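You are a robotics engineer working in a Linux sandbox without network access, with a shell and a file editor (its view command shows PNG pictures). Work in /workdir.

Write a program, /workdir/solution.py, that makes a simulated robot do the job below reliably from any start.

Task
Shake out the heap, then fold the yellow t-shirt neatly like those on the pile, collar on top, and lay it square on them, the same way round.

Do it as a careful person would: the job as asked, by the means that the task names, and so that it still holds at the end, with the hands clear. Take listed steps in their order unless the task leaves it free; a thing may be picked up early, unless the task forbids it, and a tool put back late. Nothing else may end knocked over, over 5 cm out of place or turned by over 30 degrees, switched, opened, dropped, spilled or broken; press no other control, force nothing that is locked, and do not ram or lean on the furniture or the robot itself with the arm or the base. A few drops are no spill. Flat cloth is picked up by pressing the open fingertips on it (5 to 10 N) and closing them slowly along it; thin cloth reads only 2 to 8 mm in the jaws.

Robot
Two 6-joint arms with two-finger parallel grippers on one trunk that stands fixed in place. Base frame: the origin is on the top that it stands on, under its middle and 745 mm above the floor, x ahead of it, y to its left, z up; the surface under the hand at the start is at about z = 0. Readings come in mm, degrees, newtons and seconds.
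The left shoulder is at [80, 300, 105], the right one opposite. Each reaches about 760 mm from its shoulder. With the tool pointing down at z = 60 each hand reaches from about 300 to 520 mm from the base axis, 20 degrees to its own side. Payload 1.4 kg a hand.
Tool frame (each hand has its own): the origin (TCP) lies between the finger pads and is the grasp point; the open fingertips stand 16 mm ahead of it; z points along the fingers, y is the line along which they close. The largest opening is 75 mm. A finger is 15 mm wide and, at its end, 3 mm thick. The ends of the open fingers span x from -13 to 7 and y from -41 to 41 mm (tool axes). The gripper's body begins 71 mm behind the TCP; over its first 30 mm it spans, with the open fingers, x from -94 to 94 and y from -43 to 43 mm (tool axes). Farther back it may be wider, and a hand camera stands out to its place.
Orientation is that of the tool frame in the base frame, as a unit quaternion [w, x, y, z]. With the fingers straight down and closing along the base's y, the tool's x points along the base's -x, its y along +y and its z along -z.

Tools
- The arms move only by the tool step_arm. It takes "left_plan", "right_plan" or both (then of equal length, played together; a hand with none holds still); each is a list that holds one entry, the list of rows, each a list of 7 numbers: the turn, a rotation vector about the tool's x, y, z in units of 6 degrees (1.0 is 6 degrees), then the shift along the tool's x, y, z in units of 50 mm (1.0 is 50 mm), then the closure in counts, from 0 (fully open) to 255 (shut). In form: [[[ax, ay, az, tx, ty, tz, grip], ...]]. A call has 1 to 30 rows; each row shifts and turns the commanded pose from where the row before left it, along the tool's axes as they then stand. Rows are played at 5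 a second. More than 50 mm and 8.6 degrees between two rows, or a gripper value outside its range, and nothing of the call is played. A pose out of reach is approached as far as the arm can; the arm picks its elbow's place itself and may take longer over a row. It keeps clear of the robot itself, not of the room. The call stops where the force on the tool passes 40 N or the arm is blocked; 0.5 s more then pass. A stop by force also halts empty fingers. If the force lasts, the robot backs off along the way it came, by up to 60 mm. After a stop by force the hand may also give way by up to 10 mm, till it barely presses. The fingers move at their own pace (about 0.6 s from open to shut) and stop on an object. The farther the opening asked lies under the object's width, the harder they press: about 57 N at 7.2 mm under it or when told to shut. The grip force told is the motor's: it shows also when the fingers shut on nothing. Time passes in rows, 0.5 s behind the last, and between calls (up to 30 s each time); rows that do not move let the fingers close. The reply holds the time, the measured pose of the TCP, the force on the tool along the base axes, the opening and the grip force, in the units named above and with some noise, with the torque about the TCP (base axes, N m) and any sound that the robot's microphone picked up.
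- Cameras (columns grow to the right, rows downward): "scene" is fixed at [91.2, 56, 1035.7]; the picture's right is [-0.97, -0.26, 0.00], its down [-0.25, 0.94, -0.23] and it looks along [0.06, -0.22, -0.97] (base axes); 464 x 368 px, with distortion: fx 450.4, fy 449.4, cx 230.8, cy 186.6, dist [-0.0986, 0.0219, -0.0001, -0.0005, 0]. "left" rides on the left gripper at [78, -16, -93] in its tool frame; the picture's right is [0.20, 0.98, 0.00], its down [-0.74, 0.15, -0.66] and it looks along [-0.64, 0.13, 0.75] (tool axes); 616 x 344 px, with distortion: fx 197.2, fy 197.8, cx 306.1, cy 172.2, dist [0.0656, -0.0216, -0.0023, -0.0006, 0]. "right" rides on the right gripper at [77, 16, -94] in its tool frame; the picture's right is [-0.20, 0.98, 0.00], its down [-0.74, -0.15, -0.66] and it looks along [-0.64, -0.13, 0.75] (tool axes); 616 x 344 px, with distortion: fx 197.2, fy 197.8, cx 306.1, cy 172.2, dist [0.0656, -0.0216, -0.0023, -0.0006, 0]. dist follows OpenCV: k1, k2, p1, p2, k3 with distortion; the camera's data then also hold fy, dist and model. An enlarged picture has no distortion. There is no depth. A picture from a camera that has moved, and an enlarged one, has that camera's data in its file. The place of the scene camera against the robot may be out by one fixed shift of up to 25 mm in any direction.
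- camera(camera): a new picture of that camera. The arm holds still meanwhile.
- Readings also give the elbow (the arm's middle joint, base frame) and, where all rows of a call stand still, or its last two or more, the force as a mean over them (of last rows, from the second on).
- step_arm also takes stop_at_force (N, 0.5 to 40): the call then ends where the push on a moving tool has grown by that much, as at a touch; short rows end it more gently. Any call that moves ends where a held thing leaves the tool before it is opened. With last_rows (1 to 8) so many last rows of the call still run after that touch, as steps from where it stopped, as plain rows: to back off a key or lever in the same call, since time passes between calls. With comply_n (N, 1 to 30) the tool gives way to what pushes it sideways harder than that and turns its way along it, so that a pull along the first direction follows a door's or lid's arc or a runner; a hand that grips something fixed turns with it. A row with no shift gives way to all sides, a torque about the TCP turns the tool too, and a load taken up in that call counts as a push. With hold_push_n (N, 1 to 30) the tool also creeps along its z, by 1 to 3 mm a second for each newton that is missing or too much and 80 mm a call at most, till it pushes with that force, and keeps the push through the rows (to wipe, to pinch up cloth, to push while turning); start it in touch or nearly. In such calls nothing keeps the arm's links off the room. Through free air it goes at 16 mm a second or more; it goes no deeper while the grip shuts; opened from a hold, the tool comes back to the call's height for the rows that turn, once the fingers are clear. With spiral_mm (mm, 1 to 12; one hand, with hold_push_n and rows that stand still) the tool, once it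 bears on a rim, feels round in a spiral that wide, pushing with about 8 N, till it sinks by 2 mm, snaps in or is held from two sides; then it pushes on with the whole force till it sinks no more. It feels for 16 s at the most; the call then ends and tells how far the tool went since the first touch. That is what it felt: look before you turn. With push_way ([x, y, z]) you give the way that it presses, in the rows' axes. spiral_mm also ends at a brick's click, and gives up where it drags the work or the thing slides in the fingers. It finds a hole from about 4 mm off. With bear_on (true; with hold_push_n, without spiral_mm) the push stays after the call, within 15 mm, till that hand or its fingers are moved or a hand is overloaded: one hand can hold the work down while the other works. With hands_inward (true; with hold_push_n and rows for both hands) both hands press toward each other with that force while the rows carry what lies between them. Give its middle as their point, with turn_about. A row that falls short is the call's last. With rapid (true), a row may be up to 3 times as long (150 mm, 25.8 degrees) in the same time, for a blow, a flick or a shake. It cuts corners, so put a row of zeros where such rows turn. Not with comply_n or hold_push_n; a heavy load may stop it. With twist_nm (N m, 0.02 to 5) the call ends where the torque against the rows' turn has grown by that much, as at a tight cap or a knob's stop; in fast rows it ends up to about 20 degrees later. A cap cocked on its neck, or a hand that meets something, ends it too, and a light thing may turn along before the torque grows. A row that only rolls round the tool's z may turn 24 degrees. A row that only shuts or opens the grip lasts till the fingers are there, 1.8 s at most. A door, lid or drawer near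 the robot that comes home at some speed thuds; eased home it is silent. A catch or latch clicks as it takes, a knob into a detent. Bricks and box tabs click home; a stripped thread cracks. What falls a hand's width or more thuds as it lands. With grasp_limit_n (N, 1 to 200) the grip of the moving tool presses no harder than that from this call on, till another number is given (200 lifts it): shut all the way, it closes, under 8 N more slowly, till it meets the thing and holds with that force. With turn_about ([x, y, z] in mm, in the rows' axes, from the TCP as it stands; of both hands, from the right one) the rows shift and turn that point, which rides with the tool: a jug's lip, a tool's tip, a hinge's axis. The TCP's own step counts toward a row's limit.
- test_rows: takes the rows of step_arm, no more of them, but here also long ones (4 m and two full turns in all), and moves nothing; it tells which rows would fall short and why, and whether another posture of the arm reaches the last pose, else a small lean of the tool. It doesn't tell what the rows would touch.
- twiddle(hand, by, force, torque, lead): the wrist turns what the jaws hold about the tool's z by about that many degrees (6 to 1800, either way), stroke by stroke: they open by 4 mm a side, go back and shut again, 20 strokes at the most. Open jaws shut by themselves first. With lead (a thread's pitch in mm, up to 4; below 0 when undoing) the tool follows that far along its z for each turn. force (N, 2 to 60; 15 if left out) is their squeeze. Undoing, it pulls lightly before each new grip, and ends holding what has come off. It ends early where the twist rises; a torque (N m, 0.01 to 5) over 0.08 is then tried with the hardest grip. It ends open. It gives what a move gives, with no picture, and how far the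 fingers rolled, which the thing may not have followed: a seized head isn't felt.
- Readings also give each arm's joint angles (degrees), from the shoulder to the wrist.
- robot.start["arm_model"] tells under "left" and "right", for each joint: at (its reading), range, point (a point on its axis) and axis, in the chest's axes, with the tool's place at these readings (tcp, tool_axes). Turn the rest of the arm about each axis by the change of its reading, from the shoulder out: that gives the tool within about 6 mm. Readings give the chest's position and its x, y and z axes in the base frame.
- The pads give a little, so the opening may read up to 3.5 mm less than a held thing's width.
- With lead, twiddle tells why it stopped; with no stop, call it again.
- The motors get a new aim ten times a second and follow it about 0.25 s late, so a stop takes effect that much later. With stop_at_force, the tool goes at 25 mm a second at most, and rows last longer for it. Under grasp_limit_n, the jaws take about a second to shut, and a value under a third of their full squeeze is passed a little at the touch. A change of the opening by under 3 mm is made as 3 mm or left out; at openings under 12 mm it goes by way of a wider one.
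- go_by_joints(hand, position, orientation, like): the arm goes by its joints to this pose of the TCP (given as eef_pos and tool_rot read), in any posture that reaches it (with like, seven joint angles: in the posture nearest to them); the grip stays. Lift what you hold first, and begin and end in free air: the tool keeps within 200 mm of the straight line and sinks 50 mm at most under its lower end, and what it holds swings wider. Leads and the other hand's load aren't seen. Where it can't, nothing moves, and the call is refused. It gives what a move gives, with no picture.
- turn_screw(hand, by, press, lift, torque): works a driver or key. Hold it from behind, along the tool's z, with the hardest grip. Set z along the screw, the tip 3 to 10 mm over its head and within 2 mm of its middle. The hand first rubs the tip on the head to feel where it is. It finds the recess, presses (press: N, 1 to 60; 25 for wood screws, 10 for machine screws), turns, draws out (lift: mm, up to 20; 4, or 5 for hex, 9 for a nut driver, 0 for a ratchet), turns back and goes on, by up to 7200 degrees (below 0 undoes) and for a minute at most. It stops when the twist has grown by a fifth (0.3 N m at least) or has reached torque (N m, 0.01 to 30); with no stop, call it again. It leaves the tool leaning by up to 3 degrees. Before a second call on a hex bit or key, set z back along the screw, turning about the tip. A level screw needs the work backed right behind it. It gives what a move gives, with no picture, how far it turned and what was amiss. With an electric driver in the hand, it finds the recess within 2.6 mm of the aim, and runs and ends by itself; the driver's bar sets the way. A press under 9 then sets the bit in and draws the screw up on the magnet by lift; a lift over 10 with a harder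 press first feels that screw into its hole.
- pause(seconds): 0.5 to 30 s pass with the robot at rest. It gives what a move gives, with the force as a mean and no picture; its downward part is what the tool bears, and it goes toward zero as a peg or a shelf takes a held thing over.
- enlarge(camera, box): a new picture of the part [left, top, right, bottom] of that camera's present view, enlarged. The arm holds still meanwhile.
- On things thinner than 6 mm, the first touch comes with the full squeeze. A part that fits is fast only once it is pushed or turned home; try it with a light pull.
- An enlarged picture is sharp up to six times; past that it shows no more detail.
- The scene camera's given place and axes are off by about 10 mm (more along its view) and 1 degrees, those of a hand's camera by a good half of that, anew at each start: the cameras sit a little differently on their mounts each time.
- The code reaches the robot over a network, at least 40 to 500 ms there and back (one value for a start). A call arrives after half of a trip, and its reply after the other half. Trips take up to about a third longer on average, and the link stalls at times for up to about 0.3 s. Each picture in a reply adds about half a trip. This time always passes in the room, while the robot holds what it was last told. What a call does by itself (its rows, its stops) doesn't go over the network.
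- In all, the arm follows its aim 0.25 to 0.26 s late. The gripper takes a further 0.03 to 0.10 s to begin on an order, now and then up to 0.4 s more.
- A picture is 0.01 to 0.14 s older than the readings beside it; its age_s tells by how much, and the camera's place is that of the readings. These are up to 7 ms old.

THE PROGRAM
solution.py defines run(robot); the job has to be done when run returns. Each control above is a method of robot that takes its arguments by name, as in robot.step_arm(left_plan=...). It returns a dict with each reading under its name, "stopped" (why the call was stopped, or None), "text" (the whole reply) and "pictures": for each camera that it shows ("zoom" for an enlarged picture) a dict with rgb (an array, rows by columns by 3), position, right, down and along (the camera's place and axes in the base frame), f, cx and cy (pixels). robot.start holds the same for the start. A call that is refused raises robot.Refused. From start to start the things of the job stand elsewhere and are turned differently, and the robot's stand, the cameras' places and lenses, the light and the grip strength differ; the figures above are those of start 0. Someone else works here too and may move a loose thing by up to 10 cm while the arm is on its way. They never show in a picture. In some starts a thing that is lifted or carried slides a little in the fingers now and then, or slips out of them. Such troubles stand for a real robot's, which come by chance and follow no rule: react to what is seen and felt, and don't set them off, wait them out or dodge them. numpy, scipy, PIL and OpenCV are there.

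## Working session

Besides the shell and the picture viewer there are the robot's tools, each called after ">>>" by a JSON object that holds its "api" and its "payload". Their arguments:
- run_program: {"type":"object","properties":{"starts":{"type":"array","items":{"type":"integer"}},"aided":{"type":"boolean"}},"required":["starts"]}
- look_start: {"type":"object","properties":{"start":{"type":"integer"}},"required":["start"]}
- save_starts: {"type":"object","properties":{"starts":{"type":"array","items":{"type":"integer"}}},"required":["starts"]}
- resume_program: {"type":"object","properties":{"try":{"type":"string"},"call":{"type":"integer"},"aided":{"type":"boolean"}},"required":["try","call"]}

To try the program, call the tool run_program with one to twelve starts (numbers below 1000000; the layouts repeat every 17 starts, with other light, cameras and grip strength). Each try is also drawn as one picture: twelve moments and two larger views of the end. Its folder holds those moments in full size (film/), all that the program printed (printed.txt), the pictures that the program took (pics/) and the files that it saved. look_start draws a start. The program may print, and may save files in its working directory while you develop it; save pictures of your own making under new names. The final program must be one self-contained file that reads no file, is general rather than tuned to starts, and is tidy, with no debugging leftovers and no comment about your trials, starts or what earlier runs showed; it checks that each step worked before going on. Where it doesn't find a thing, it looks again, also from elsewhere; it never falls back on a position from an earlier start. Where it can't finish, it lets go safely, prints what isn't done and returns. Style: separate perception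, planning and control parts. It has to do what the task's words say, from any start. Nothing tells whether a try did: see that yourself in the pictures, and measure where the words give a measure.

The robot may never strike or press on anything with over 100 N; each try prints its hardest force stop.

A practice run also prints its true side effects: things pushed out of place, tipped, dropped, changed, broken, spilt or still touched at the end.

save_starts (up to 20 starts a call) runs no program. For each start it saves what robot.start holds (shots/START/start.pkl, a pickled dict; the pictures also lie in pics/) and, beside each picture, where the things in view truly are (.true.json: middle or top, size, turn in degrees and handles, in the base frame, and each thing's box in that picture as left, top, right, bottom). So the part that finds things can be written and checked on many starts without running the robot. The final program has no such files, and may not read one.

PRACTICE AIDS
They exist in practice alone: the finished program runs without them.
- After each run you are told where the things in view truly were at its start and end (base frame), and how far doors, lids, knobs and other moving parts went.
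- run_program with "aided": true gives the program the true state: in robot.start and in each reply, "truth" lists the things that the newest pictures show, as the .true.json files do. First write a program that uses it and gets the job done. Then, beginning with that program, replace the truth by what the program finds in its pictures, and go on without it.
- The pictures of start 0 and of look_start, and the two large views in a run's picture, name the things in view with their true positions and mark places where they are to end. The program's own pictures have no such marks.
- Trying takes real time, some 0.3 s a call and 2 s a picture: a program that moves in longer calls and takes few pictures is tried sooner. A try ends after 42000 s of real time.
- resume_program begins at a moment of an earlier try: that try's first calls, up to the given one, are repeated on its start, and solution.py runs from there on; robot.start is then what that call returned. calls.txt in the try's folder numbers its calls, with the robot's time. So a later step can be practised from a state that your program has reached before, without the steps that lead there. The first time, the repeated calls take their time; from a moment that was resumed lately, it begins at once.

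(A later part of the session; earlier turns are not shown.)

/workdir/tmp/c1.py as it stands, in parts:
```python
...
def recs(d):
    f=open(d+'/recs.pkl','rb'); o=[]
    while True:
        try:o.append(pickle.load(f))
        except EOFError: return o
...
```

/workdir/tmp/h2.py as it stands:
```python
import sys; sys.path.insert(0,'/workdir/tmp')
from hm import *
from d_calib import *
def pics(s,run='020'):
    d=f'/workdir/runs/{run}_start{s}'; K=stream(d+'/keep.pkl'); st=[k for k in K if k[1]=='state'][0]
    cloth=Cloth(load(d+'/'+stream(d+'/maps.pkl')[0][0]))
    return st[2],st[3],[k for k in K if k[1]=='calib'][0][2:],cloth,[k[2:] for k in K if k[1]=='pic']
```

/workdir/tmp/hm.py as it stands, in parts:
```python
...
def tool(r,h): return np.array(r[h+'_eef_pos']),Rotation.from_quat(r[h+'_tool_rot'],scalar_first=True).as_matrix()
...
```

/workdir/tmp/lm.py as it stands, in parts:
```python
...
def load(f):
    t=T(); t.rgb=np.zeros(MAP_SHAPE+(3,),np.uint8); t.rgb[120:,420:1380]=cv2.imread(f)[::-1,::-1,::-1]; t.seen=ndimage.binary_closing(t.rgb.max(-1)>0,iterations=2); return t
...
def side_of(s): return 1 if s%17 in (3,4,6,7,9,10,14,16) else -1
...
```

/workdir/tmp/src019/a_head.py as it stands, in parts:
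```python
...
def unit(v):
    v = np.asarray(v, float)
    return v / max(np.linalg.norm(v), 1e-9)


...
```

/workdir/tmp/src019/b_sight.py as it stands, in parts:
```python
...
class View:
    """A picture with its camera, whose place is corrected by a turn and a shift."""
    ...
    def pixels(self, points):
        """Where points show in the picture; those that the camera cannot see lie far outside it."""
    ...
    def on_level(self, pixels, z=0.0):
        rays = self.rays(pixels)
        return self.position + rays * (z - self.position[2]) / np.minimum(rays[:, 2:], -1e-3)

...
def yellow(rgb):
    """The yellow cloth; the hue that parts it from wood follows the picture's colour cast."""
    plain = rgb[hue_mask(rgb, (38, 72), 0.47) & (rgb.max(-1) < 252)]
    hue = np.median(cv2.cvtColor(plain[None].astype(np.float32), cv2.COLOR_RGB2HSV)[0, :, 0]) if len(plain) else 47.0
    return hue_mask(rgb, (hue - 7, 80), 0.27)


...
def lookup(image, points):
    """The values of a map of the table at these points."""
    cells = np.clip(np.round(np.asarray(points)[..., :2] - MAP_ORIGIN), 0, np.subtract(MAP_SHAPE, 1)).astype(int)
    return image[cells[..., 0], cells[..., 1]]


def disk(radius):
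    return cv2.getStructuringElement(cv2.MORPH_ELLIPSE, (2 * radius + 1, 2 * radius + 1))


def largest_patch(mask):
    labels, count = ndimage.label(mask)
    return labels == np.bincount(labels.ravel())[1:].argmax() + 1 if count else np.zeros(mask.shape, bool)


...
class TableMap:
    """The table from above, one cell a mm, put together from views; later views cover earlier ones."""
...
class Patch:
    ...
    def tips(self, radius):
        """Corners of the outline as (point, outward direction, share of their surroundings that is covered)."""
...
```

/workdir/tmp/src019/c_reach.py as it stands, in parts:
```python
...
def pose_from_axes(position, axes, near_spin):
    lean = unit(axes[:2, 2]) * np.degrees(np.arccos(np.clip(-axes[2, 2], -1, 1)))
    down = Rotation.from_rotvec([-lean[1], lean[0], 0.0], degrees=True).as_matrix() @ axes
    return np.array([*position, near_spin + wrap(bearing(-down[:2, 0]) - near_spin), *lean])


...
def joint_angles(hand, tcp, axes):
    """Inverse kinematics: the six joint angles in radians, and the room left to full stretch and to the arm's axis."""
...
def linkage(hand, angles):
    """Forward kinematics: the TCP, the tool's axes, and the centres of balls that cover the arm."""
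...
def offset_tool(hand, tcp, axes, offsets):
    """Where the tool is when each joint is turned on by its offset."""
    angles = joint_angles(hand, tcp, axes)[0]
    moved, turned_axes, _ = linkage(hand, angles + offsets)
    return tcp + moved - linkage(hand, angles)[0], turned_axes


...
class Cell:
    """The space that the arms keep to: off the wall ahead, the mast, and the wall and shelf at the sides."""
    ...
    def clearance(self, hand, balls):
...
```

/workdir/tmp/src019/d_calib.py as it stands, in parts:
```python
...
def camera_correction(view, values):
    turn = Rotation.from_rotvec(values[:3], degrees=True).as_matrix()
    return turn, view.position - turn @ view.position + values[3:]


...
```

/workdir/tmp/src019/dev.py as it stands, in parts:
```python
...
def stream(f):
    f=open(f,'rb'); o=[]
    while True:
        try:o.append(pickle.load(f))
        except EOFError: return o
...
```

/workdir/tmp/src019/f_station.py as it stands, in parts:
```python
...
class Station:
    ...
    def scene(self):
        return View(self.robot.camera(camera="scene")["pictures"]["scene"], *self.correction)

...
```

View /workdir/tmp/a.png

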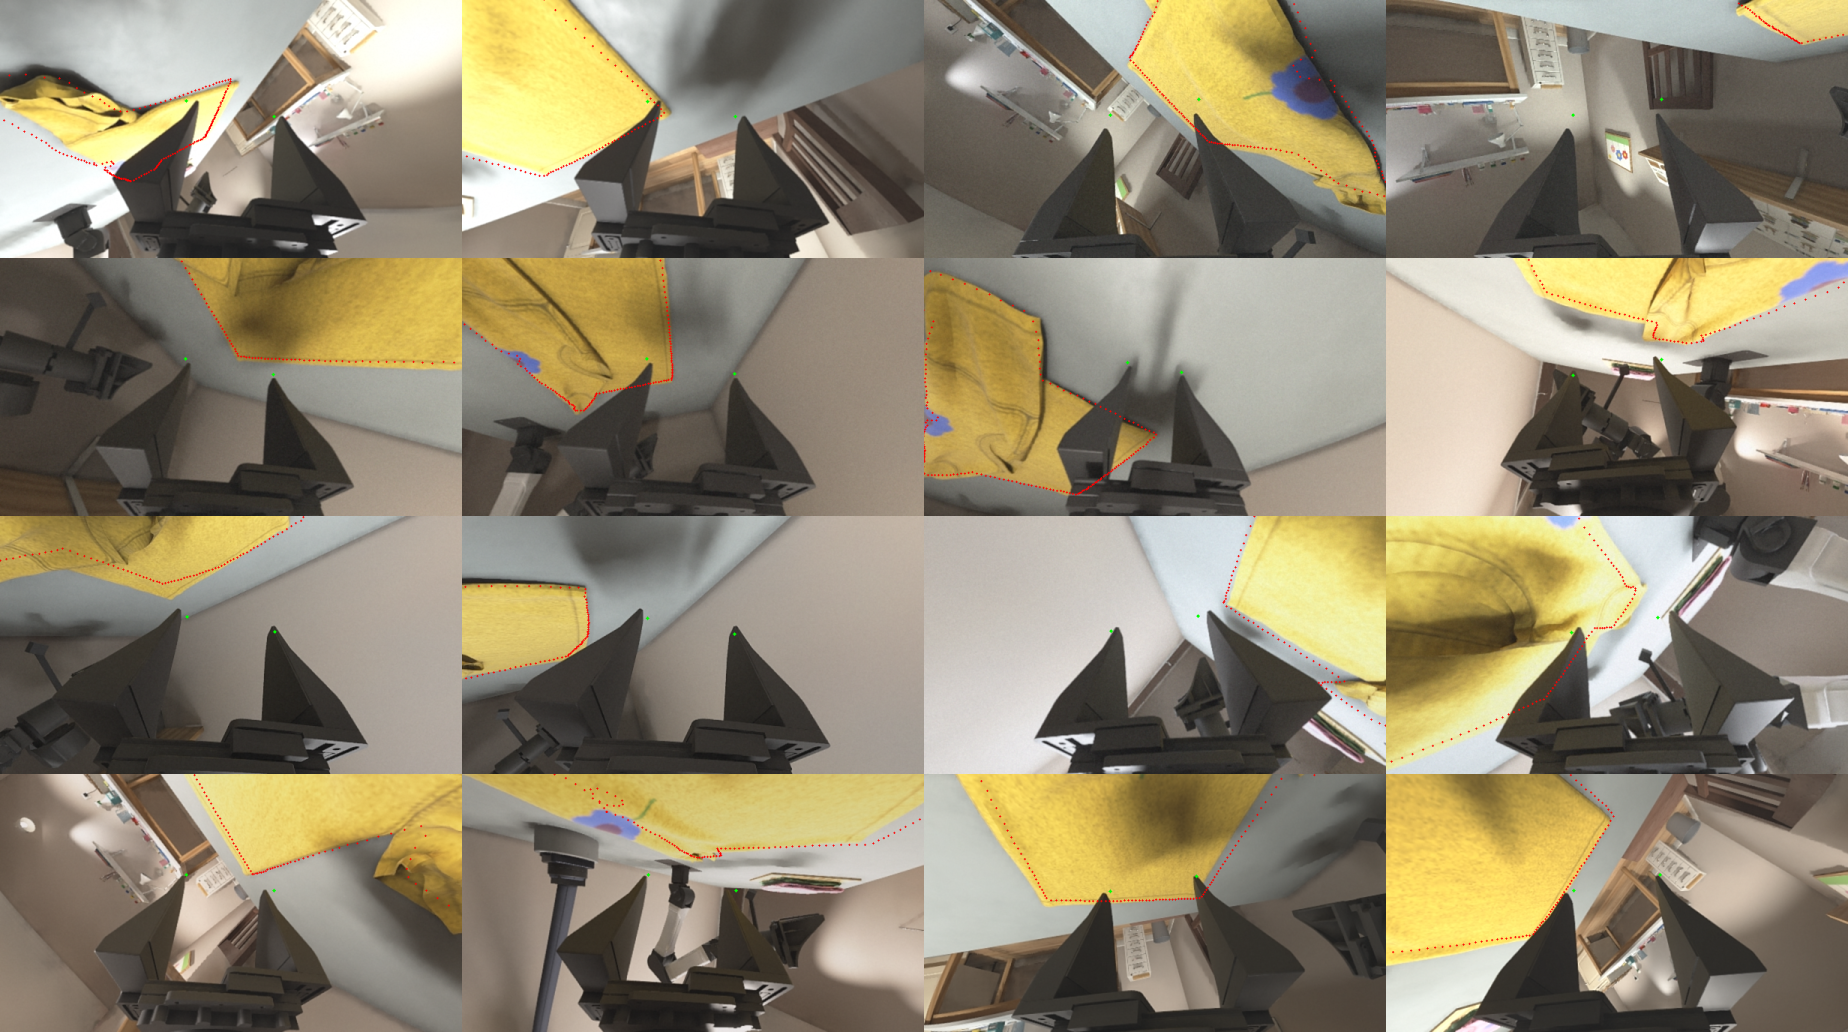

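```bash
cd /workdir; grep -A12 Traceback runs/020_start{0,7}/log.txt | tail -28 | grep -v '\^' | cut -c20-170 | tail -12; cat >> tmp/h2.py <<'E'
TIP_CORNERS=np.array([[7.,-39.,16.],[7.,39.,16.]])
def tips_px(rgbs,expected):
    light=np.mean([np.log(cv2.GaussianBlur(im.max(-1).astype(np.float32),(0,0),.7)+10) for im in rgbs],0); out=[]
    for u,v in expected.round().astype(int):
        w=light[v-35:v+45,u-40:u+40]; w=w-ndimage.grey_closing(w,(1,41))
        dark=largest_patch(w<np.percentile(w,3)/2); top=np.flatnonzero(dark.sum(1)>=2)[0]
        out.append([u-40+np.flatnonzero(dark[top]).mean(),v-35+top-.5])
    return np.array(out),light
def local(p,r,h):
    tcp,axes=tool(r,h); return View(p,axes.T,-axes.T@tcp)
E
python - <<'E'
import sys; sys.path.insert(0,'/workdir/tmp')
from h2 import *
ims=[]
for s in (0,1,3,7,8,9,10,11,12,13,14,15):
    off,corr,cal,cloth,P=pics(s)
    for h in SIDE:
        Q=[q for q in P if q[0]==h and q[1]=='air'][::3]
        if not Q: continue
        v=local(Q[0][3],Q[0][2],h); ex=v.pixels(TIP_CORNERS); px,light=tips_px([q[3]['rgb'] for q in Q],ex)
        rays=v.rays(px); m=least_squares(lambda m:np.cross(TIP_CORNERS-v.position-m,rays/np.linalg.norm(rays,axis=1)[:,None]).ravel(),np.zeros(3))
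        print(s,h[0],v.position,m.x,abs(m.fun).max().round(1),v.focal.round())
        c=ex.mean(0).astype(int); im=cv2.resize(np.exp(light).clip(0,255).astype(np.uint8)[c[1]-35:c[1]+45,c[0]-100:c[0]+100],None,fx=1.5,fy=1.5); im=cv2.cvtColor(im,cv2.COLOR_GRAY2BGR)
        for q in px: cv2.circle(im,tuple(((q-c+[100,35]+.5)*1.5).astype(int).tolist()),1,(0,0,255),-1)
        ims.append(im)
while len(ims)%6: ims.append(ims[0]*0)
cv2.imwrite('tmp/a.png',np.vstack([np.hstack(ims[i:i+6]) for i in range(0,len(ims),6)]))
E
```

```text
.txt-  File "/workdir/src/f_station.py", line 84, in travel
.txt-    self.arms.play(paths, opening)

.txt:# Traceback (most recent call last):
.txt-  File "/workdir/src/dev.py", line 50, in run
.txt-    try: fn(r)
.txt-  File "solution.py", line 37, in run
.txt-    S.park([h])
.txt-  File "/workdir/src/f_station.py", line 89, in park
.txt-    self.travel(away)
.txt-  File "/workdir/src/f_station.py", line 84, in travel
.txt-    self.arms.play(paths, opening)
0 l [ 76.6 -15.5 -93.1] [ 3.4  1.6 -5.7] 0.3 [197. 198.]
1 l [ 77.5 -16.6 -93.8] [-0.6 -7.3 -2.3] 0.0 [197. 198.]
1 r [ 76.1  16.9 -93.6] [ 5.8  3.1 11.4] 0.0 [197. 198.]
3 l [ 77.5 -16.4 -93.9] [4.1 0.3 2. ] 0.2 [197. 198.]
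3 r [ 73.5  14.7 -91.3] [ 14.4   3.6 -10. ] 0.1 [197. 198.]
7 l [ 77.3 -16.3 -93.5] [ 3.9 -1.5  0.1] 0.5 [197. 198.]
7 r [ 77.6  17.2 -92.1] [  2.5   1.1 -11.1] 0.6 [197. 198.]
8 l [ 77.2 -16.1 -93.3] [-5.4 -0.5  5.4] 0.0 [197. 198.]
8 r [ 78.2  17.3 -95.2] [ 3.8 -3.3  5.3] 0.0 [197. 198.]
9 l [ 77.4 -16.2 -93.8] [-2.6  5.3  7.1] 0.4 [197. 198.]
9 r [ 76.1  18.  -92.9] [ 2.1  1.5 -3.5] 0.0 [197. 198.]
10 l [ 77.2 -15.9 -93.7] [-9.   4.7  4.4] 0.1 [197. 198.]
10 r [ 78.4  15.4 -95.1] [-6.7 -8.   4.2] 0.1 [197. 198.]
11 l [ 77.7 -16.4 -93.9] [ 6.1 -2.2  0.1] 0.0 [197. 198.]
11 r [ 76.2  16.  -93.7] [ 3.2 -2.7 -4.1] 0.0 [197. 198.]
12 l [ 77.2 -16.4 -93.3] [10.5  1.3 -5.5] 0.2 [197. 198.]
12 r [ 78.   17.4 -96. ] [-0.1 -0.9  0.5] 0.0 [197. 198.]
13 l [ 77.2 -15.6 -93.5] [ 6.2  4.1 -7.3] 0.1 [197. 198.]
13 r [ 77.9  16.8 -95.4] [-4.1  2.3  8.5] 0.4 [197. 198.]
14 l [ 77.3 -16.2 -93.3] [-1.   0.1  3.2] 0.4 [197. 198.]
14 r [ 76.5  17.  -94.6] [-2.5  3.8 13.1] 0.1 [197. 198.]
15 l [ 77.2 -16.  -93.6] [ 4.5  3.2 -1.8] 0.2 [197. 198.]
15 r [ 76.   15.4 -94.4] [15.   3.9 -0.8] 0.4 [197. 198.]
```

View /workdir/tmp/a.png

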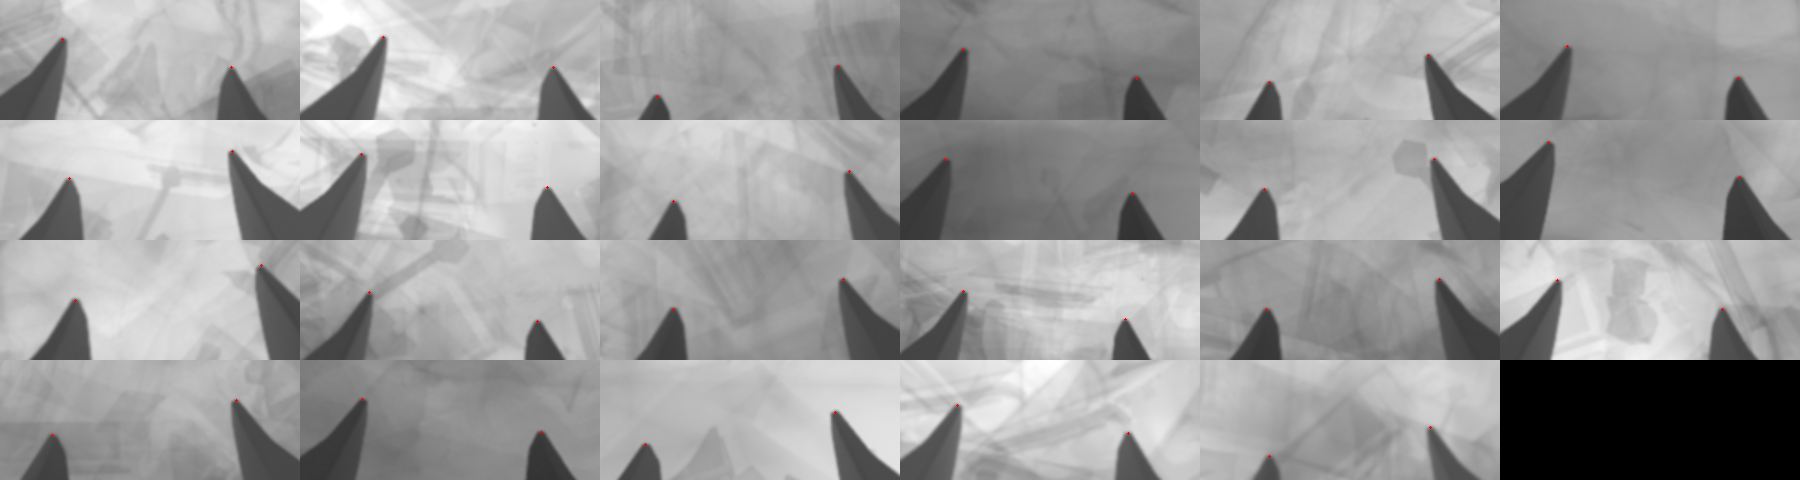

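```bash
cd /workdir; for s in 0 7; do grep -B3 Traceback runs/020_start$s/log.txt | cut -c1-420; tail -3 runs/020_start$s/log.txt | cut -c1-300; done; grep -h "TEXT" runs/020_*/log.txt | grep -o "TEXT.*" | sed 's/[0-9.]\+/N/g' | cut -c1-200 | sort | uniq -c | sort -rn | head
```

```text
153 step_arm real=776 t=210.1 left_plan=2 | l [244.8, 298.6, 55.5] F=[0, 0, -2] gap=44.7
154 camera real=777 t=None camera=left TRUE own=[[498, -189, 2], [511, 134, 7], [246, 212, 12], [280, -223, 1]] neck=[315, 33, 3] open=0.72 top=29.0
155 step_arm real=778 t=211.8 left_plan=6 rapid=True | l [245.2, 299.4, 69.0] F=[-7, 0, -1] gap=44.7 STOP stopped in row 2 (left hand): the arm was blocked (forearm on something outside); the comm TEXT the left forearm leant on something, up to 35 N
# Traceback (most recent call last):
    raise (Bumped if "force" in trouble else Setback)(trouble)
a_head.Setback: stopped in row 2 (left hand): the arm was blocked (forearm on something outside); the commanded pose is now the measured one

218 step_arm real=749 t=191.8 right_plan=12 rapid=True | r [230.8, -318.7, 68.3] F=[0, 0, 0] gap=45.1 STOP stopped in row 2 (right hand): the arm was blocked (forearm on something outside); the com TEXT the right forearm leant on something, up to 30 N
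# stopped in row 2 (right hand): the arm was blocked (forearm on something outside); the commanded pose is now the measured one
219 step_arm real=751 t=192.6 right_plan=7 rapid=True | r [229.5, -318.4, 68.9] F=[1, 0, 0] gap=45.1 STOP stopped in row 2 (right hand): the arm was blocked (forearm on something outside); the com TEXT the right forearm leant on something, up to 27 N
# Traceback (most recent call last):
    raise (Bumped if "force" in trouble else Setback)(trouble)
a_head.Setback: stopped in row 2 (right hand): the arm was blocked (forearm on something outside); the commanded pose is now the measured one

      3 TEXT the right forearm leant on something, up to N N
      1 TEXT the left forearm leant on something, up to N N
      1 TEXT right hand out of reach, approached as far as the arm can: row N (row N: the arm would meet the robot's body; short by N mm and N degrees)
```

```bash
cd /workdir; cat >> tmp/h2.py <<'E'
def rim_px(v,loc,tips,gap,cloth,balls):
    m=cv2.morphologyEx(yellow(cv2.GaussianBlur(v.rgb,(0,0),.8)).astype(np.uint8),cv2.MORPH_CLOSE,disk(1))
    C=[c[:,0] for c in cv2.findContours(m,cv2.RETR_EXTERNAL,cv2.CHAIN_APPROX_NONE)[0] if len(c)>60]
    if not C: return np.zeros((0,2))
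    px=np.vstack(C)[::4].astype(float); tp=tips.mean(0)+(tips-tips.mean(0))*(gap+3)/78
    d=px[:,None]-tp; ok=(px>2).all(1)&(px<v.size-3).all(1)&~((d[:,:,1]>-8).any(1)&(d[:,0,0]>-10-1.1*d[:,0,1].clip(0))&(d[:,1,0]<10+1.1*d[:,1,1].clip(0)))
    px=px[ok]
    if not len(px): return px
    rays=v.rays(px); rays/=np.linalg.norm(rays,axis=1)[:,None]; P=v.on_level(px,2.)
    ok=(rays[:,2]<-.2)&(abs(lookup(cloth.inside,P))<30/np.maximum(-rays[:,2],.4))&lookup(cloth.seen,P)&(P[:,0]<560)
    ok&=(np.linalg.norm(np.cross((balls-v.position)[None],rays[:,None]),axis=-1)>BALL_RADII+15).all(1)
    return px[ok]
def evidence(s):
    off,corr,cal,cloth,P=pics(s); D=[]; TP={}
    for h in SIDE:
        Q=[q for q in P if q[0]==h]
        if not Q: continue
        loc=local(Q[0][3],Q[0][2],h); tips=tips_px([q[3]['rgb'] for q in Q if q[1]=='air'],loc.pixels(TIP_CORNERS))[0]; r_=loc.rays(tips); TP[h]=(loc.position,r_/np.linalg.norm(r_,axis=1)[:,None])
        for _,kind,r,p in Q:
            tcp,axes=tool(r,h); t,a=offset_tool(h,tcp,axes,off[h]); turn=a@axes.T; v=View(p,turn,t-turn@tcp)
            px=rim_px(v,loc,tips,r[h+'_finger_gap'],cloth,linkage(OTHER[h],joint_angles(OTHER[h],*tool(r,OTHER[h]))[0])[2])
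            if len(px)>20:
                l=local(p,r,h); rays=l.rays(px); D.append(dict(h=h,kind=kind,tool=(tcp,axes),cam=l.position,rays=rays/np.linalg.norm(rays,axis=1)[:,None],F=np.array(r[h+'_contact_force']),px=px,q=joint_angles(h,tcp,axes)[0],ja=r[h+'_joint angles']))
    return off,corr,cal,cloth,D,TP
E
cat > tmp/e14.py <<'E'
from h2 import *
def soft(e): return np.sign(e)*np.sqrt(4*np.log1p(e*e/4))
def rot(v): return cv2.Rodrigues(np.radians(v))[0]
for s in sys.argv[1:]:
    off,corr,(scene,sightings,touches),cloth,D,TP=evidence(s)
    def outl(x,o,t,a):
        m=x[24:30] if o['h']=='right' else x[18:24]
        pos=t+a@(o['cam']+m[:3]); rays=o['rays']@(a@rot(m[3:])).T
        P=pos+rays*(3-pos[2])/np.minimum(rays[:,2:],-.02)
        turn=rot(x[12:15]); r=(P-scene.position-x[15:18])@turn@corr[0].T; c=corr[0]@scene.position+corr[1]
        Q=c+r*(4-c[2])/r[:,2:]; d=np.linalg.norm(P-pos,axis=1)
        e=(ndimage.map_coordinates(cloth.inside,(Q[:,:2]-MAP_ORIGIN).T,float,order=1,mode='nearest')*-rays[:,2]+x[30]*d/200)/(.7+d/200)
        return soft(e)/np.sqrt(len(e)/15)
    def res(x,D):
        offs={'left':np.radians(x[:6]),'right':np.radians(x[6:12])}; turn,shift=camera_correction(scene,x[12:18]); f=[]; g=[]
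        for k,h in enumerate(SIDE):
            A=[q for q in sightings if q[0]==h]; B=[q for q in touches if q[0]==h]; O=[o for o in D if o['h']==h]; T=[q[1] for q in A+B]+[o['tool'] for o in O]
            t,a=offset_tool(h,np.array([q[0] for q in T]),np.array([q[1] for q in T]),offs[h])
            for i,q in enumerate(A): f+=list(np.cross(turn.T@(t[i]+16*a[i][:,2]-shift)-scene.position,unit(q[2]))/2.5)
            for i in range(len(A),len(A+B)): f.append((t[i,2]+16*a[i,2,2]-np.hypot(5.5*a[i,2,0],2.5*a[i,2,1]))/1.5)
            g+=[outl(x,o,t[len(A+B)+i],a[len(A+B)+i]) for i,o in enumerate(O)]
            if h in TP: m=x[18+6*k:24+6*k]; g.append(np.cross(TIP_CORNERS-TP[h][0]-m[:3],TP[h][1]@rot(m[3:]).T).ravel()/.7)
        return np.concatenate([soft(np.array(f)),x[:12]/3,x[12:15],x[15:18]/18,x[18:30]/np.tile([6,6,6,.6,.6,.6],2),x[30:]]+g)
    sc=[1]*15+[10]*3+[3,3,3,1,1,1]*2+[1]; air=[o for o in D if o['kind']=='air']
    x0=least_squares(res,np.zeros(31),args=([],),x_scale=sc); r=least_squares(res,x0.x,args=(air,),x_scale=sc,max_nfev=20); x=r.x
    print(s,len(air),'cost',round(x0.cost),round(.5*(res(x0.x,air)**2).sum()),'->',round(r.cost),round(.5*(res(x,[])**2).sum())); print(' old',x0.x[:18]); print(' new',x[:18],'mount',x[18:])
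    for o in D:
        k=o['h']=='right'; t,a=offset_tool(o['h'],*o['tool'],np.radians(x[6*k:6*k+6])); o['d']=t-offset_tool(o['h'],*o['tool'],off[o['h']])[0]
        q=least_squares(lambda e:np.r_[outl(x,o,t+e[:3],rot(e[3:])@a)*2,e[:3]/6,e[3:]/2],np.zeros(6),x_scale=[3,3,3,1,1,1]); o['e']=q.x; o['H']=q.jac.T@q.jac; o['a']=a; o['t']=t
    for kind in ('air','hover','press','push'):
        E=np.array([o['e'] for o in D if o['kind']==kind])
        if len(E): print('  ',kind,len(E),'mean',E.mean(0),'sd',E.std(0))
    print('   change',[(np.mean([o['d'] for o in D if o['h']==h],0),np.std([o['d'] for o in D if o['h']==h],0)) for h in TP])
    pickle.dump((x,D),open(f'/workdir/tmp/e14_{s}.pkl','wb'))
E
time (python tmp/e14.py 1 7 10 > tmp/o1.txt & python tmp/e14.py 12 13 3 > tmp/o2.txt; wait); cat tmp/o1.txt tmp/o2.txt | sed 's/  */ /g;s/array//g'
```

```text
1 52 cost 6 1372 -> 788 39
 old [ 0.7 0.4 -0.6 0.7 -0.6 -0.2 0.3 0.6 -0.9 0.5 -0.8 -0.2 0.1 0.2 0.3 14. 4. -12.8]
 new [ 1. 1.1 -0.6 1.2 -0.8 -2.5 0.5 0.5 -0. -0.2 -0.4 1. 0.1 0.9 0.3 21.3 7.1 0.6] mount [ 2.4 -6.2 -5.5 0.6 -0.4 0.6 7.1 4.7 9.4 0.6 -0.2 -0.4 -0.8]
 air 52 mean [-2.6 2.2 -3.2 -1. -1.2 -0.1] sd [4.3 4.5 7.5 1.8 1.9 1.6]
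 hover 14 mean [ 2. 1.2 -2.9 -0.2 -1.1 0. ] sd [4.1 2.6 3.9 0.9 0.9 1.3]
 press 7 mean [ 3.4 0.3 -2.8 -0.9 -1.1 -0.1] sd [5.4 3.7 6.7 1.4 1.8 2.4]
 push 7 mean [ 2.8 -2.2 -2.7 -1. -1.5 0.4] sd [5. 4.8 7.3 1.8 1.7 1.6]
 change [(([-2.3, 1. , -4.2]), ([1.5, 1. , 1.9])), (([-3. , 1.7, -3.9]), ([0.7, 1.5, 0.8]))]
7 52 cost 6 1731 -> 719 30
 old [ -0.4 0.2 0.5 3.2 3.3 -0.5 -0. 0.4 -0.6 0.1 0. 0. 0.3 0.6 0.1 -10. 8.9 -12.5]
 new [ 0.9 1. 0.3 3.4 3.3 -1.8 1.4 1.3 -1.2 1. 0.3 0.5 1.8 1.5 1.2 11.9 -4.3 -42.6] mount [ 6.3 -1.8 -2.5 0.1 -0.4 0.2 2.9 0.8 -12.2 0.1 -0.1 -0.7 1.2]
 air 52 mean [-1.1 -0.6 -2.1 0.3 -0.4 -0. ] sd [4.3 3.2 4. 0.7 1.1 1.1]
 hover 12 mean [ 2.5 -1.6 0.6 0.2 0.6 -0. ] sd [2.7 2.4 2.8 0.7 0.7 0.7]
 press 6 mean [ 1.4 -0.4 3. -0.5 0.7 1. ] sd [2.6 3.9 5.1 1. 0.8 0.6]
 push 6 mean [ 2.2 -3.8 2. -0.8 1. 0.1] sd [3.9 3.9 4.6 0.9 1.9 1.2]
 change [(([-0.2, 8.2, -4. ]), ([4.8, 1.5, 1. ])), (([-6.6, 7.5, -3.1]), ([4.7, 2.5, 1.9]))]
10 52 cost 6 2406 -> 1030 43
 old [ 2.2 0.6 -0.5 0.1 -4.6 -1.2 0.4 0.1 -0.3 -0.4 -0.4 -0.5 0.2 0.5 0.2 -10.3 3.2 -10. ]
 new [ 2.8 -1.4 3.6 1.1 -3.5 -0.8 1.3 0.6 0.5 -0.6 -0.3 1.2 -0.3 1. 1.9 -14.5 16.2 -10.9] mount [-7.2 3.4 3.2 -0.4 -0.6 0.1 -4.3 -4.8 0. 1.3 -0.3 0.9 -0.8]
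 air 52 mean [-1.4 -0.9 -3.1 0.1 -0.3 0. ] sd [6.4 5. 7.1 2.9 2. 2.3]
 hover 16 mean [-0.6 -0.4 0.2 1.6 -1.1 0.4] sd [4.8 3.6 3.1 2.8 1.2 1.6]
 press 8 mean [ 0.5 1.2 0.1 0.1 -0.1 0.5] sd [5.5 2.5 2.7 1.7 1.8 1.4]
 push 7 mean [ 0.3 0.2 0.1 0.1 -0.2 0.4] sd [6. 3.2 2.5 1.7 2. 1.5]
 change [(([-15.2, 11. , -8.6]), ([7.1, 6.9, 7.1])), (([-6.9, 3.9, -6.1]), ([1.7, 1.9, 1.8]))]
12 51 cost 6 1295 -> 547 30
 old [ -0.9 0.2 0.2 2. 3. 1. 0.5 0.1 0.3 1.9 -0.7 -2.3 -0.2 1. -0.2 -11.2 1.6 -8.6]
 new [-0.7 1.1 -0.4 2.8 1.6 3.4 -0.2 0.2 0.9 1.7 0.2 -2.8 -0.4 1.4 -0.5 -4.6 4.2 -5.6] mount [11.7 -0.2 -7.2 -0.7 0. 0.7 3.9 -0.4 -4.2 0.1 -0.6 -0.6 0.3]
 air 51 mean [-1.1 1.1 -0.8 -0.3 -0.5 0.1] sd [2.8 3. 3.7 1.6 1. 1. ]
 hover 8 mean [-0.5 -5.1 2.9 0.7 -1.2 -0.3] sd [2.7 2.2 4.2 1.4 0.9 0.3]
 press 4 mean [ 1.9 -6.8 4. 1. -0.7 -1.2] sd [1.3 2.7 3.3 1.4 1.5 0.7]
 push 4 mean [ 0.6 -8.3 5.8 0.8 -0.8 -1. ] sd [1.2 2.1 3.8 1.4 1.4 0.5]
 change [(([-2.6, -0.6, -4. ]), ([0.8, 1.5, 1.7])), (([-2. , -2.6, -4.7]), ([1.3, 2.1, 1.6]))]
13 52 cost 6 1633 -> 676 35
 old [ -0.5 1.4 -1.5 2.7 1.8 1.5 -0. 0.5 -1. -1.4 -2.1 -0.6 0.4 0.5 0.2 -11.2 9.6 1.8]
 new [ 1.5 1.1 -0.1 2.1 1.2 2.7 2.6 0.4 -0.3 -2.4 -1.7 -0.7 1.5 1.2 2. 14.3 -2.3 -11.8] mount [ 8.5 4. -8.7 -0.3 -0.9 0. -0.7 1.7 4.7 -0.6 -0.8 -0.2 0.2]
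 air 52 mean [-2.1 1.2 -1.4 -0.2 -0.6 0. ] sd [4.8 4.1 3.4 0.9 1. 0.8]
 hover 16 mean [-2.2 0.9 0.1 1.1 -2.6 1.2] sd [5.5 4.3 9.1 1.6 1.8 2.1]
 press 8 mean [-2.3 0.5 -2.3 0.4 -2.8 1.3] sd [6. 6.4 5.1 1.6 1.5 2.7]
 push 8 mean [-2.3 -1.2 -0.2 0.2 -3.2 1.2] sd [6.8 6.4 6.1 1.4 1.8 2.1]
 change [(([ 1.9, 11.5, -4.6]), ([6.1, 3.2, 1.6])), (([-0.5, 11.2, -1. ]), ([4.9, 2.4, 2.6]))]
3 52 cost 6 1286 -> 600 48
 old [-0.6 0.3 -0.7 -0.8 1.1 0.1 -1. 0.4 -0.7 -0.4 -0.6 -0. -0.3 -0.5 0.2 10.5 1.9 -9.2]
 new [ -0.6 0.6 -0.3 -1.5 1.5 -2. -0.4 1.4 -0.7 -0.6 -0.1 1.2 -0. 0.7 0. 33.7 0.7 -37.1] mount [ 6.5 -0.2 -0.4 -0.2 -0.5 0.8 15. 4.4 -12.5 0.5 -0.3 -0.6 1. ]
 air 52 mean [-1.2 0.5 -1.4 0. -0.4 -0.2] sd [3.9 3. 3.3 1.1 0.9 0.9]
 hover 16 mean [ 1.7 2.3 0.3 -0.3 -0.9 -0.5] sd [3.6 2.4 1.9 0.6 1.4 1. ]
 press 8 mean [ 1.2 2.8 0.4 -0.4 -0.8 -0.1] sd [3.9 3.1 2.8 1.1 1.9 1.6]
 push 8 mean [ 1.9 1.5 -0.4 -0.4 -1. -0.3] sd [4.9 4.4 2.1 0.8 1.9 1.5]
 change [(([ 1.7, -1.7, -2.7]), ([1.3, 1.2, 1.2])), (([-1.1, 1.7, -5.9]), ([0.9, 0.8, 1.5]))]
real	0m29.154s
user	0m56.204s
sys	0m0.601s
```

```bash
cd /workdir; python - <<'E' | sed 's/  */ /g'
import sys; sys.path.insert(0,'/workdir/tmp')
from h2 import *
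for s,h in ((0,'left'),(7,'right')):
    R=stream(f'runs/020_start{s}/recs.pkl'); off=pics(s)[0]; C=Cell(); C.open_side=side_of(s)
    for n,name,kw,r in R[-14:]:
        if name=='step_arm':
            t,a=offset_tool(h,*tool(r,h),off[h]); q=joint_angles(h,t,a)[0]; B=linkage(h,q)[2]
            print(s,n,pose_from_axes(t,a,0),np.degrees(q),r[h+'_elbow'],'z',B[:6,2],'cl',round(C.clearance(h,B)),(r['stopped'] or '')[:20], 'leant' in r['text'])
    print(B[:6].ravel())
ims=[]
for s in (12,10):
    off,corr,cal,cloth,P=pics(s); x,D=pickle.load(open(f'tmp/e14_{s}.pkl','rb'))
    def bp(rgb): g=np.log(rgb[...,1].astype(np.float32)+5); return np.clip(128+3000*(cv2.GaussianBlur(g,(0,0),1.3)-cv2.GaussianBlur(g,(0,0),5)),0,255).astype(np.uint8)
    cut=lambda im:im[300:720,630:1170][::-1,::-1]
    ims.append(cut(bp(cloth.rgb))); V_=[]
    for h,kind,r,p in P[::3]:
        tcp,axes=tool(r,h); t,a=offset_tool(h,tcp,axes,off[h]); turn=a@axes.T; v=View(p,turn,t-turn@tcp); V_.append((yellow(v.rgb).sum(),v))
    for _,v in sorted(V_,key=lambda q:-q[0])[1:6:3]: ims.append(cut(bp(TableMap([v],3).rgb)))
cv2.imwrite('tmp/a.png',np.vstack([np.hstack(ims[i:i+3]) for i in range(0,len(ims),3)]))
E
```

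```text
0 143 [335.8 264.5 55.9 -6. -12.1 1. ] [-6.9 24.1 94.5 73.6 -0.5 -0.8] [185.1, 284.9, 347.0] z [346. 372.9 331.7 281.5 195.5 209.2] cl 15 False
0 145 [243.2 301.3 80.6 6.8 -21.4 -16.7] [ 10.1 13.2 109.8 81.4 -12.3 5.9] [138.0, 314.1, 362.0] z [362. 382.9 336. 278.8 184.6 211.4] cl 5 False
0 147 [242.2 300.8 21.1 7. -4.1 -0.5] [ 1.8 -0.7 130.7 54.2 -0.4 -5.1] [75.1, 300.1, 369.0] z [369. 380.3 325. 257.6 179.1 183.8] cl 8 False
0 148 [242.1 300.6 18.5 7. -4. -0.5] [ 1.8 -0.5 131.1 53.4 -0.4 -5.2] [75.8, 299.9, 369.0] z [369. 379.4 323.4 255.1 176.7 181.3] cl 9 False
0 149 [242.3 300.5 17.7 7. -4.1 -0.5] [ 1.8 -0.3 131.1 53.3 -0.4 -5.2] [77.1, 300.2, 369.1] z [369. 379.1 322.8 254.2 175.7 180.4] cl 9 False
0 151 [242.5 304.9 19.3 9.2 -3.5 -5.2] [ 6.5 -0.5 131.1 53.5 -4.8 -2.6] [75.9, 301.9, 368.9] z [369. 379.4 323.4 255.1 176.6 181.3] cl 9 False
0 153 [243.2 300.3 57. 7. -4.1 -0.9] [ 2. -3.6 124.7 63.1 -0.7 -5. ] [61.2, 300.0, 368.1] z [368.5 392. 347.6 293.5 215. 219.7] cl -4 False
0 155 [243.5 301.1 70.4 7.2 1.2 -0.8] [ 2.3 -9.6 125.7 62.8 -0.8 -5. ] [34.0, 299.0, 365.0] z [365.3 395.4 357.6 311.4 238.7 237.4] cl -7 stopped in row 2 (le True
[ 36. 299.1 365.3 110.8 302. 395.4 188. 305.1 357.6 282.2 308.8 311.4 348.6 311.4 238.7 283.7 308.8 237.4]
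7 206 [ 236.7 -317.9 80. -18.2 -21.7 6.8] [-10.3 10.9 111.2 80.4 2.8 7.4] [126.0, -312.1, 365.0] z [364.2 386.3 340.6 284.7 191.4 216.4] cl 2 False
7 208 [ 235.2 -318.6 21. -18. -4.3 1.4] [ -8.9 -1.8 131.8 54.4 0.7 9. ] [69.0, -301.2, 368.8] z [368.9 380. 324.7 257.1 178.3 183.3] cl 8 False
7 209 [ 234.7 -318.5 19.7 -18. -4.3 1.4] [ -8.9 -1.7 132.1 54.1 0.7 9. ] [69.0, -301.2, 368.8] z [368.9 379.6 323.9 255.8 177. 182. ] cl 8 False
7 210 [ 235. -318.7 17.6 -18. -4.3 1.4] [ -9. -1.4 132.4 53.5 0.7 9. ] [71.0, -302.1, 369.0] z [368.9 378.9 322.5 253.7 174.9 179.9] cl 9 False
7 211 [ 235.1 -318.5 17.2 -17.8 -4.3 1.3] [ -8.9 -1.4 132.4 53.4 0.7 8.9] [71.0, -302.1, 369.0] z [368.9 378.7 322.2 253.3 174.5 179.5] cl 9 False
7 213 [ 236.8 -314.6 18.4 -16.3 -5.3 -3.3] [ -4.2 -0.8 131.6 54.2 -3.7 12.3] [73.9, -301.1, 368.9] z [369. 379.1 322.9 254.3 174.9 180.6] cl 9 False
7 215 [ 234.9 -318.6 59.4 -18.1 -4.3 0.8] [ -8.5 -5.3 125.7 64. 0.1 9.5] [53.1, -299.1, 368.0] z [367.9 392.3 348.8 295.7 217. 221.9] cl -4 False
7 217 [ 233.9 -318.5 70.5 -17.9 -9. -3.7] [ -5.1 -2.2 121.3 69.5 -4.5 13.2] [68.1, -301.1, 369.1] z [368.8 394.9 353.1 302. 219.1 228.8] cl -7 stopped in row 3 (ri True
7 218 [ 232.3 -318.2 69.9 -17.8 -8.6 -4.9] [ -4.3 -2.9 122. 69.1 -5.5 13.9] [64.0, -300.0, 368.9] z [368.7 394.8 352.9 301.8 219.3 228.6] cl -7 stopped in row 2 (ri True
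7 219 [ 231. -317.9 70.5 -17.8 -8.4 -6.1] [ -3.4 -3.4 122.3 69.2 -6.5 14.8] [61.0, -299.9, 368.2] z [368.5 394.9 353.4 302.6 220.2 229.3] cl -7 stopped in row 2 (ri True
[ 64.2 -300.2 368.5 140.3 -304.8 394.9 215.5 -309.2 353.4 307.2 -314.7 302.6 361.1 -317.9 220.2 296.8 -314.1 229.3]
```

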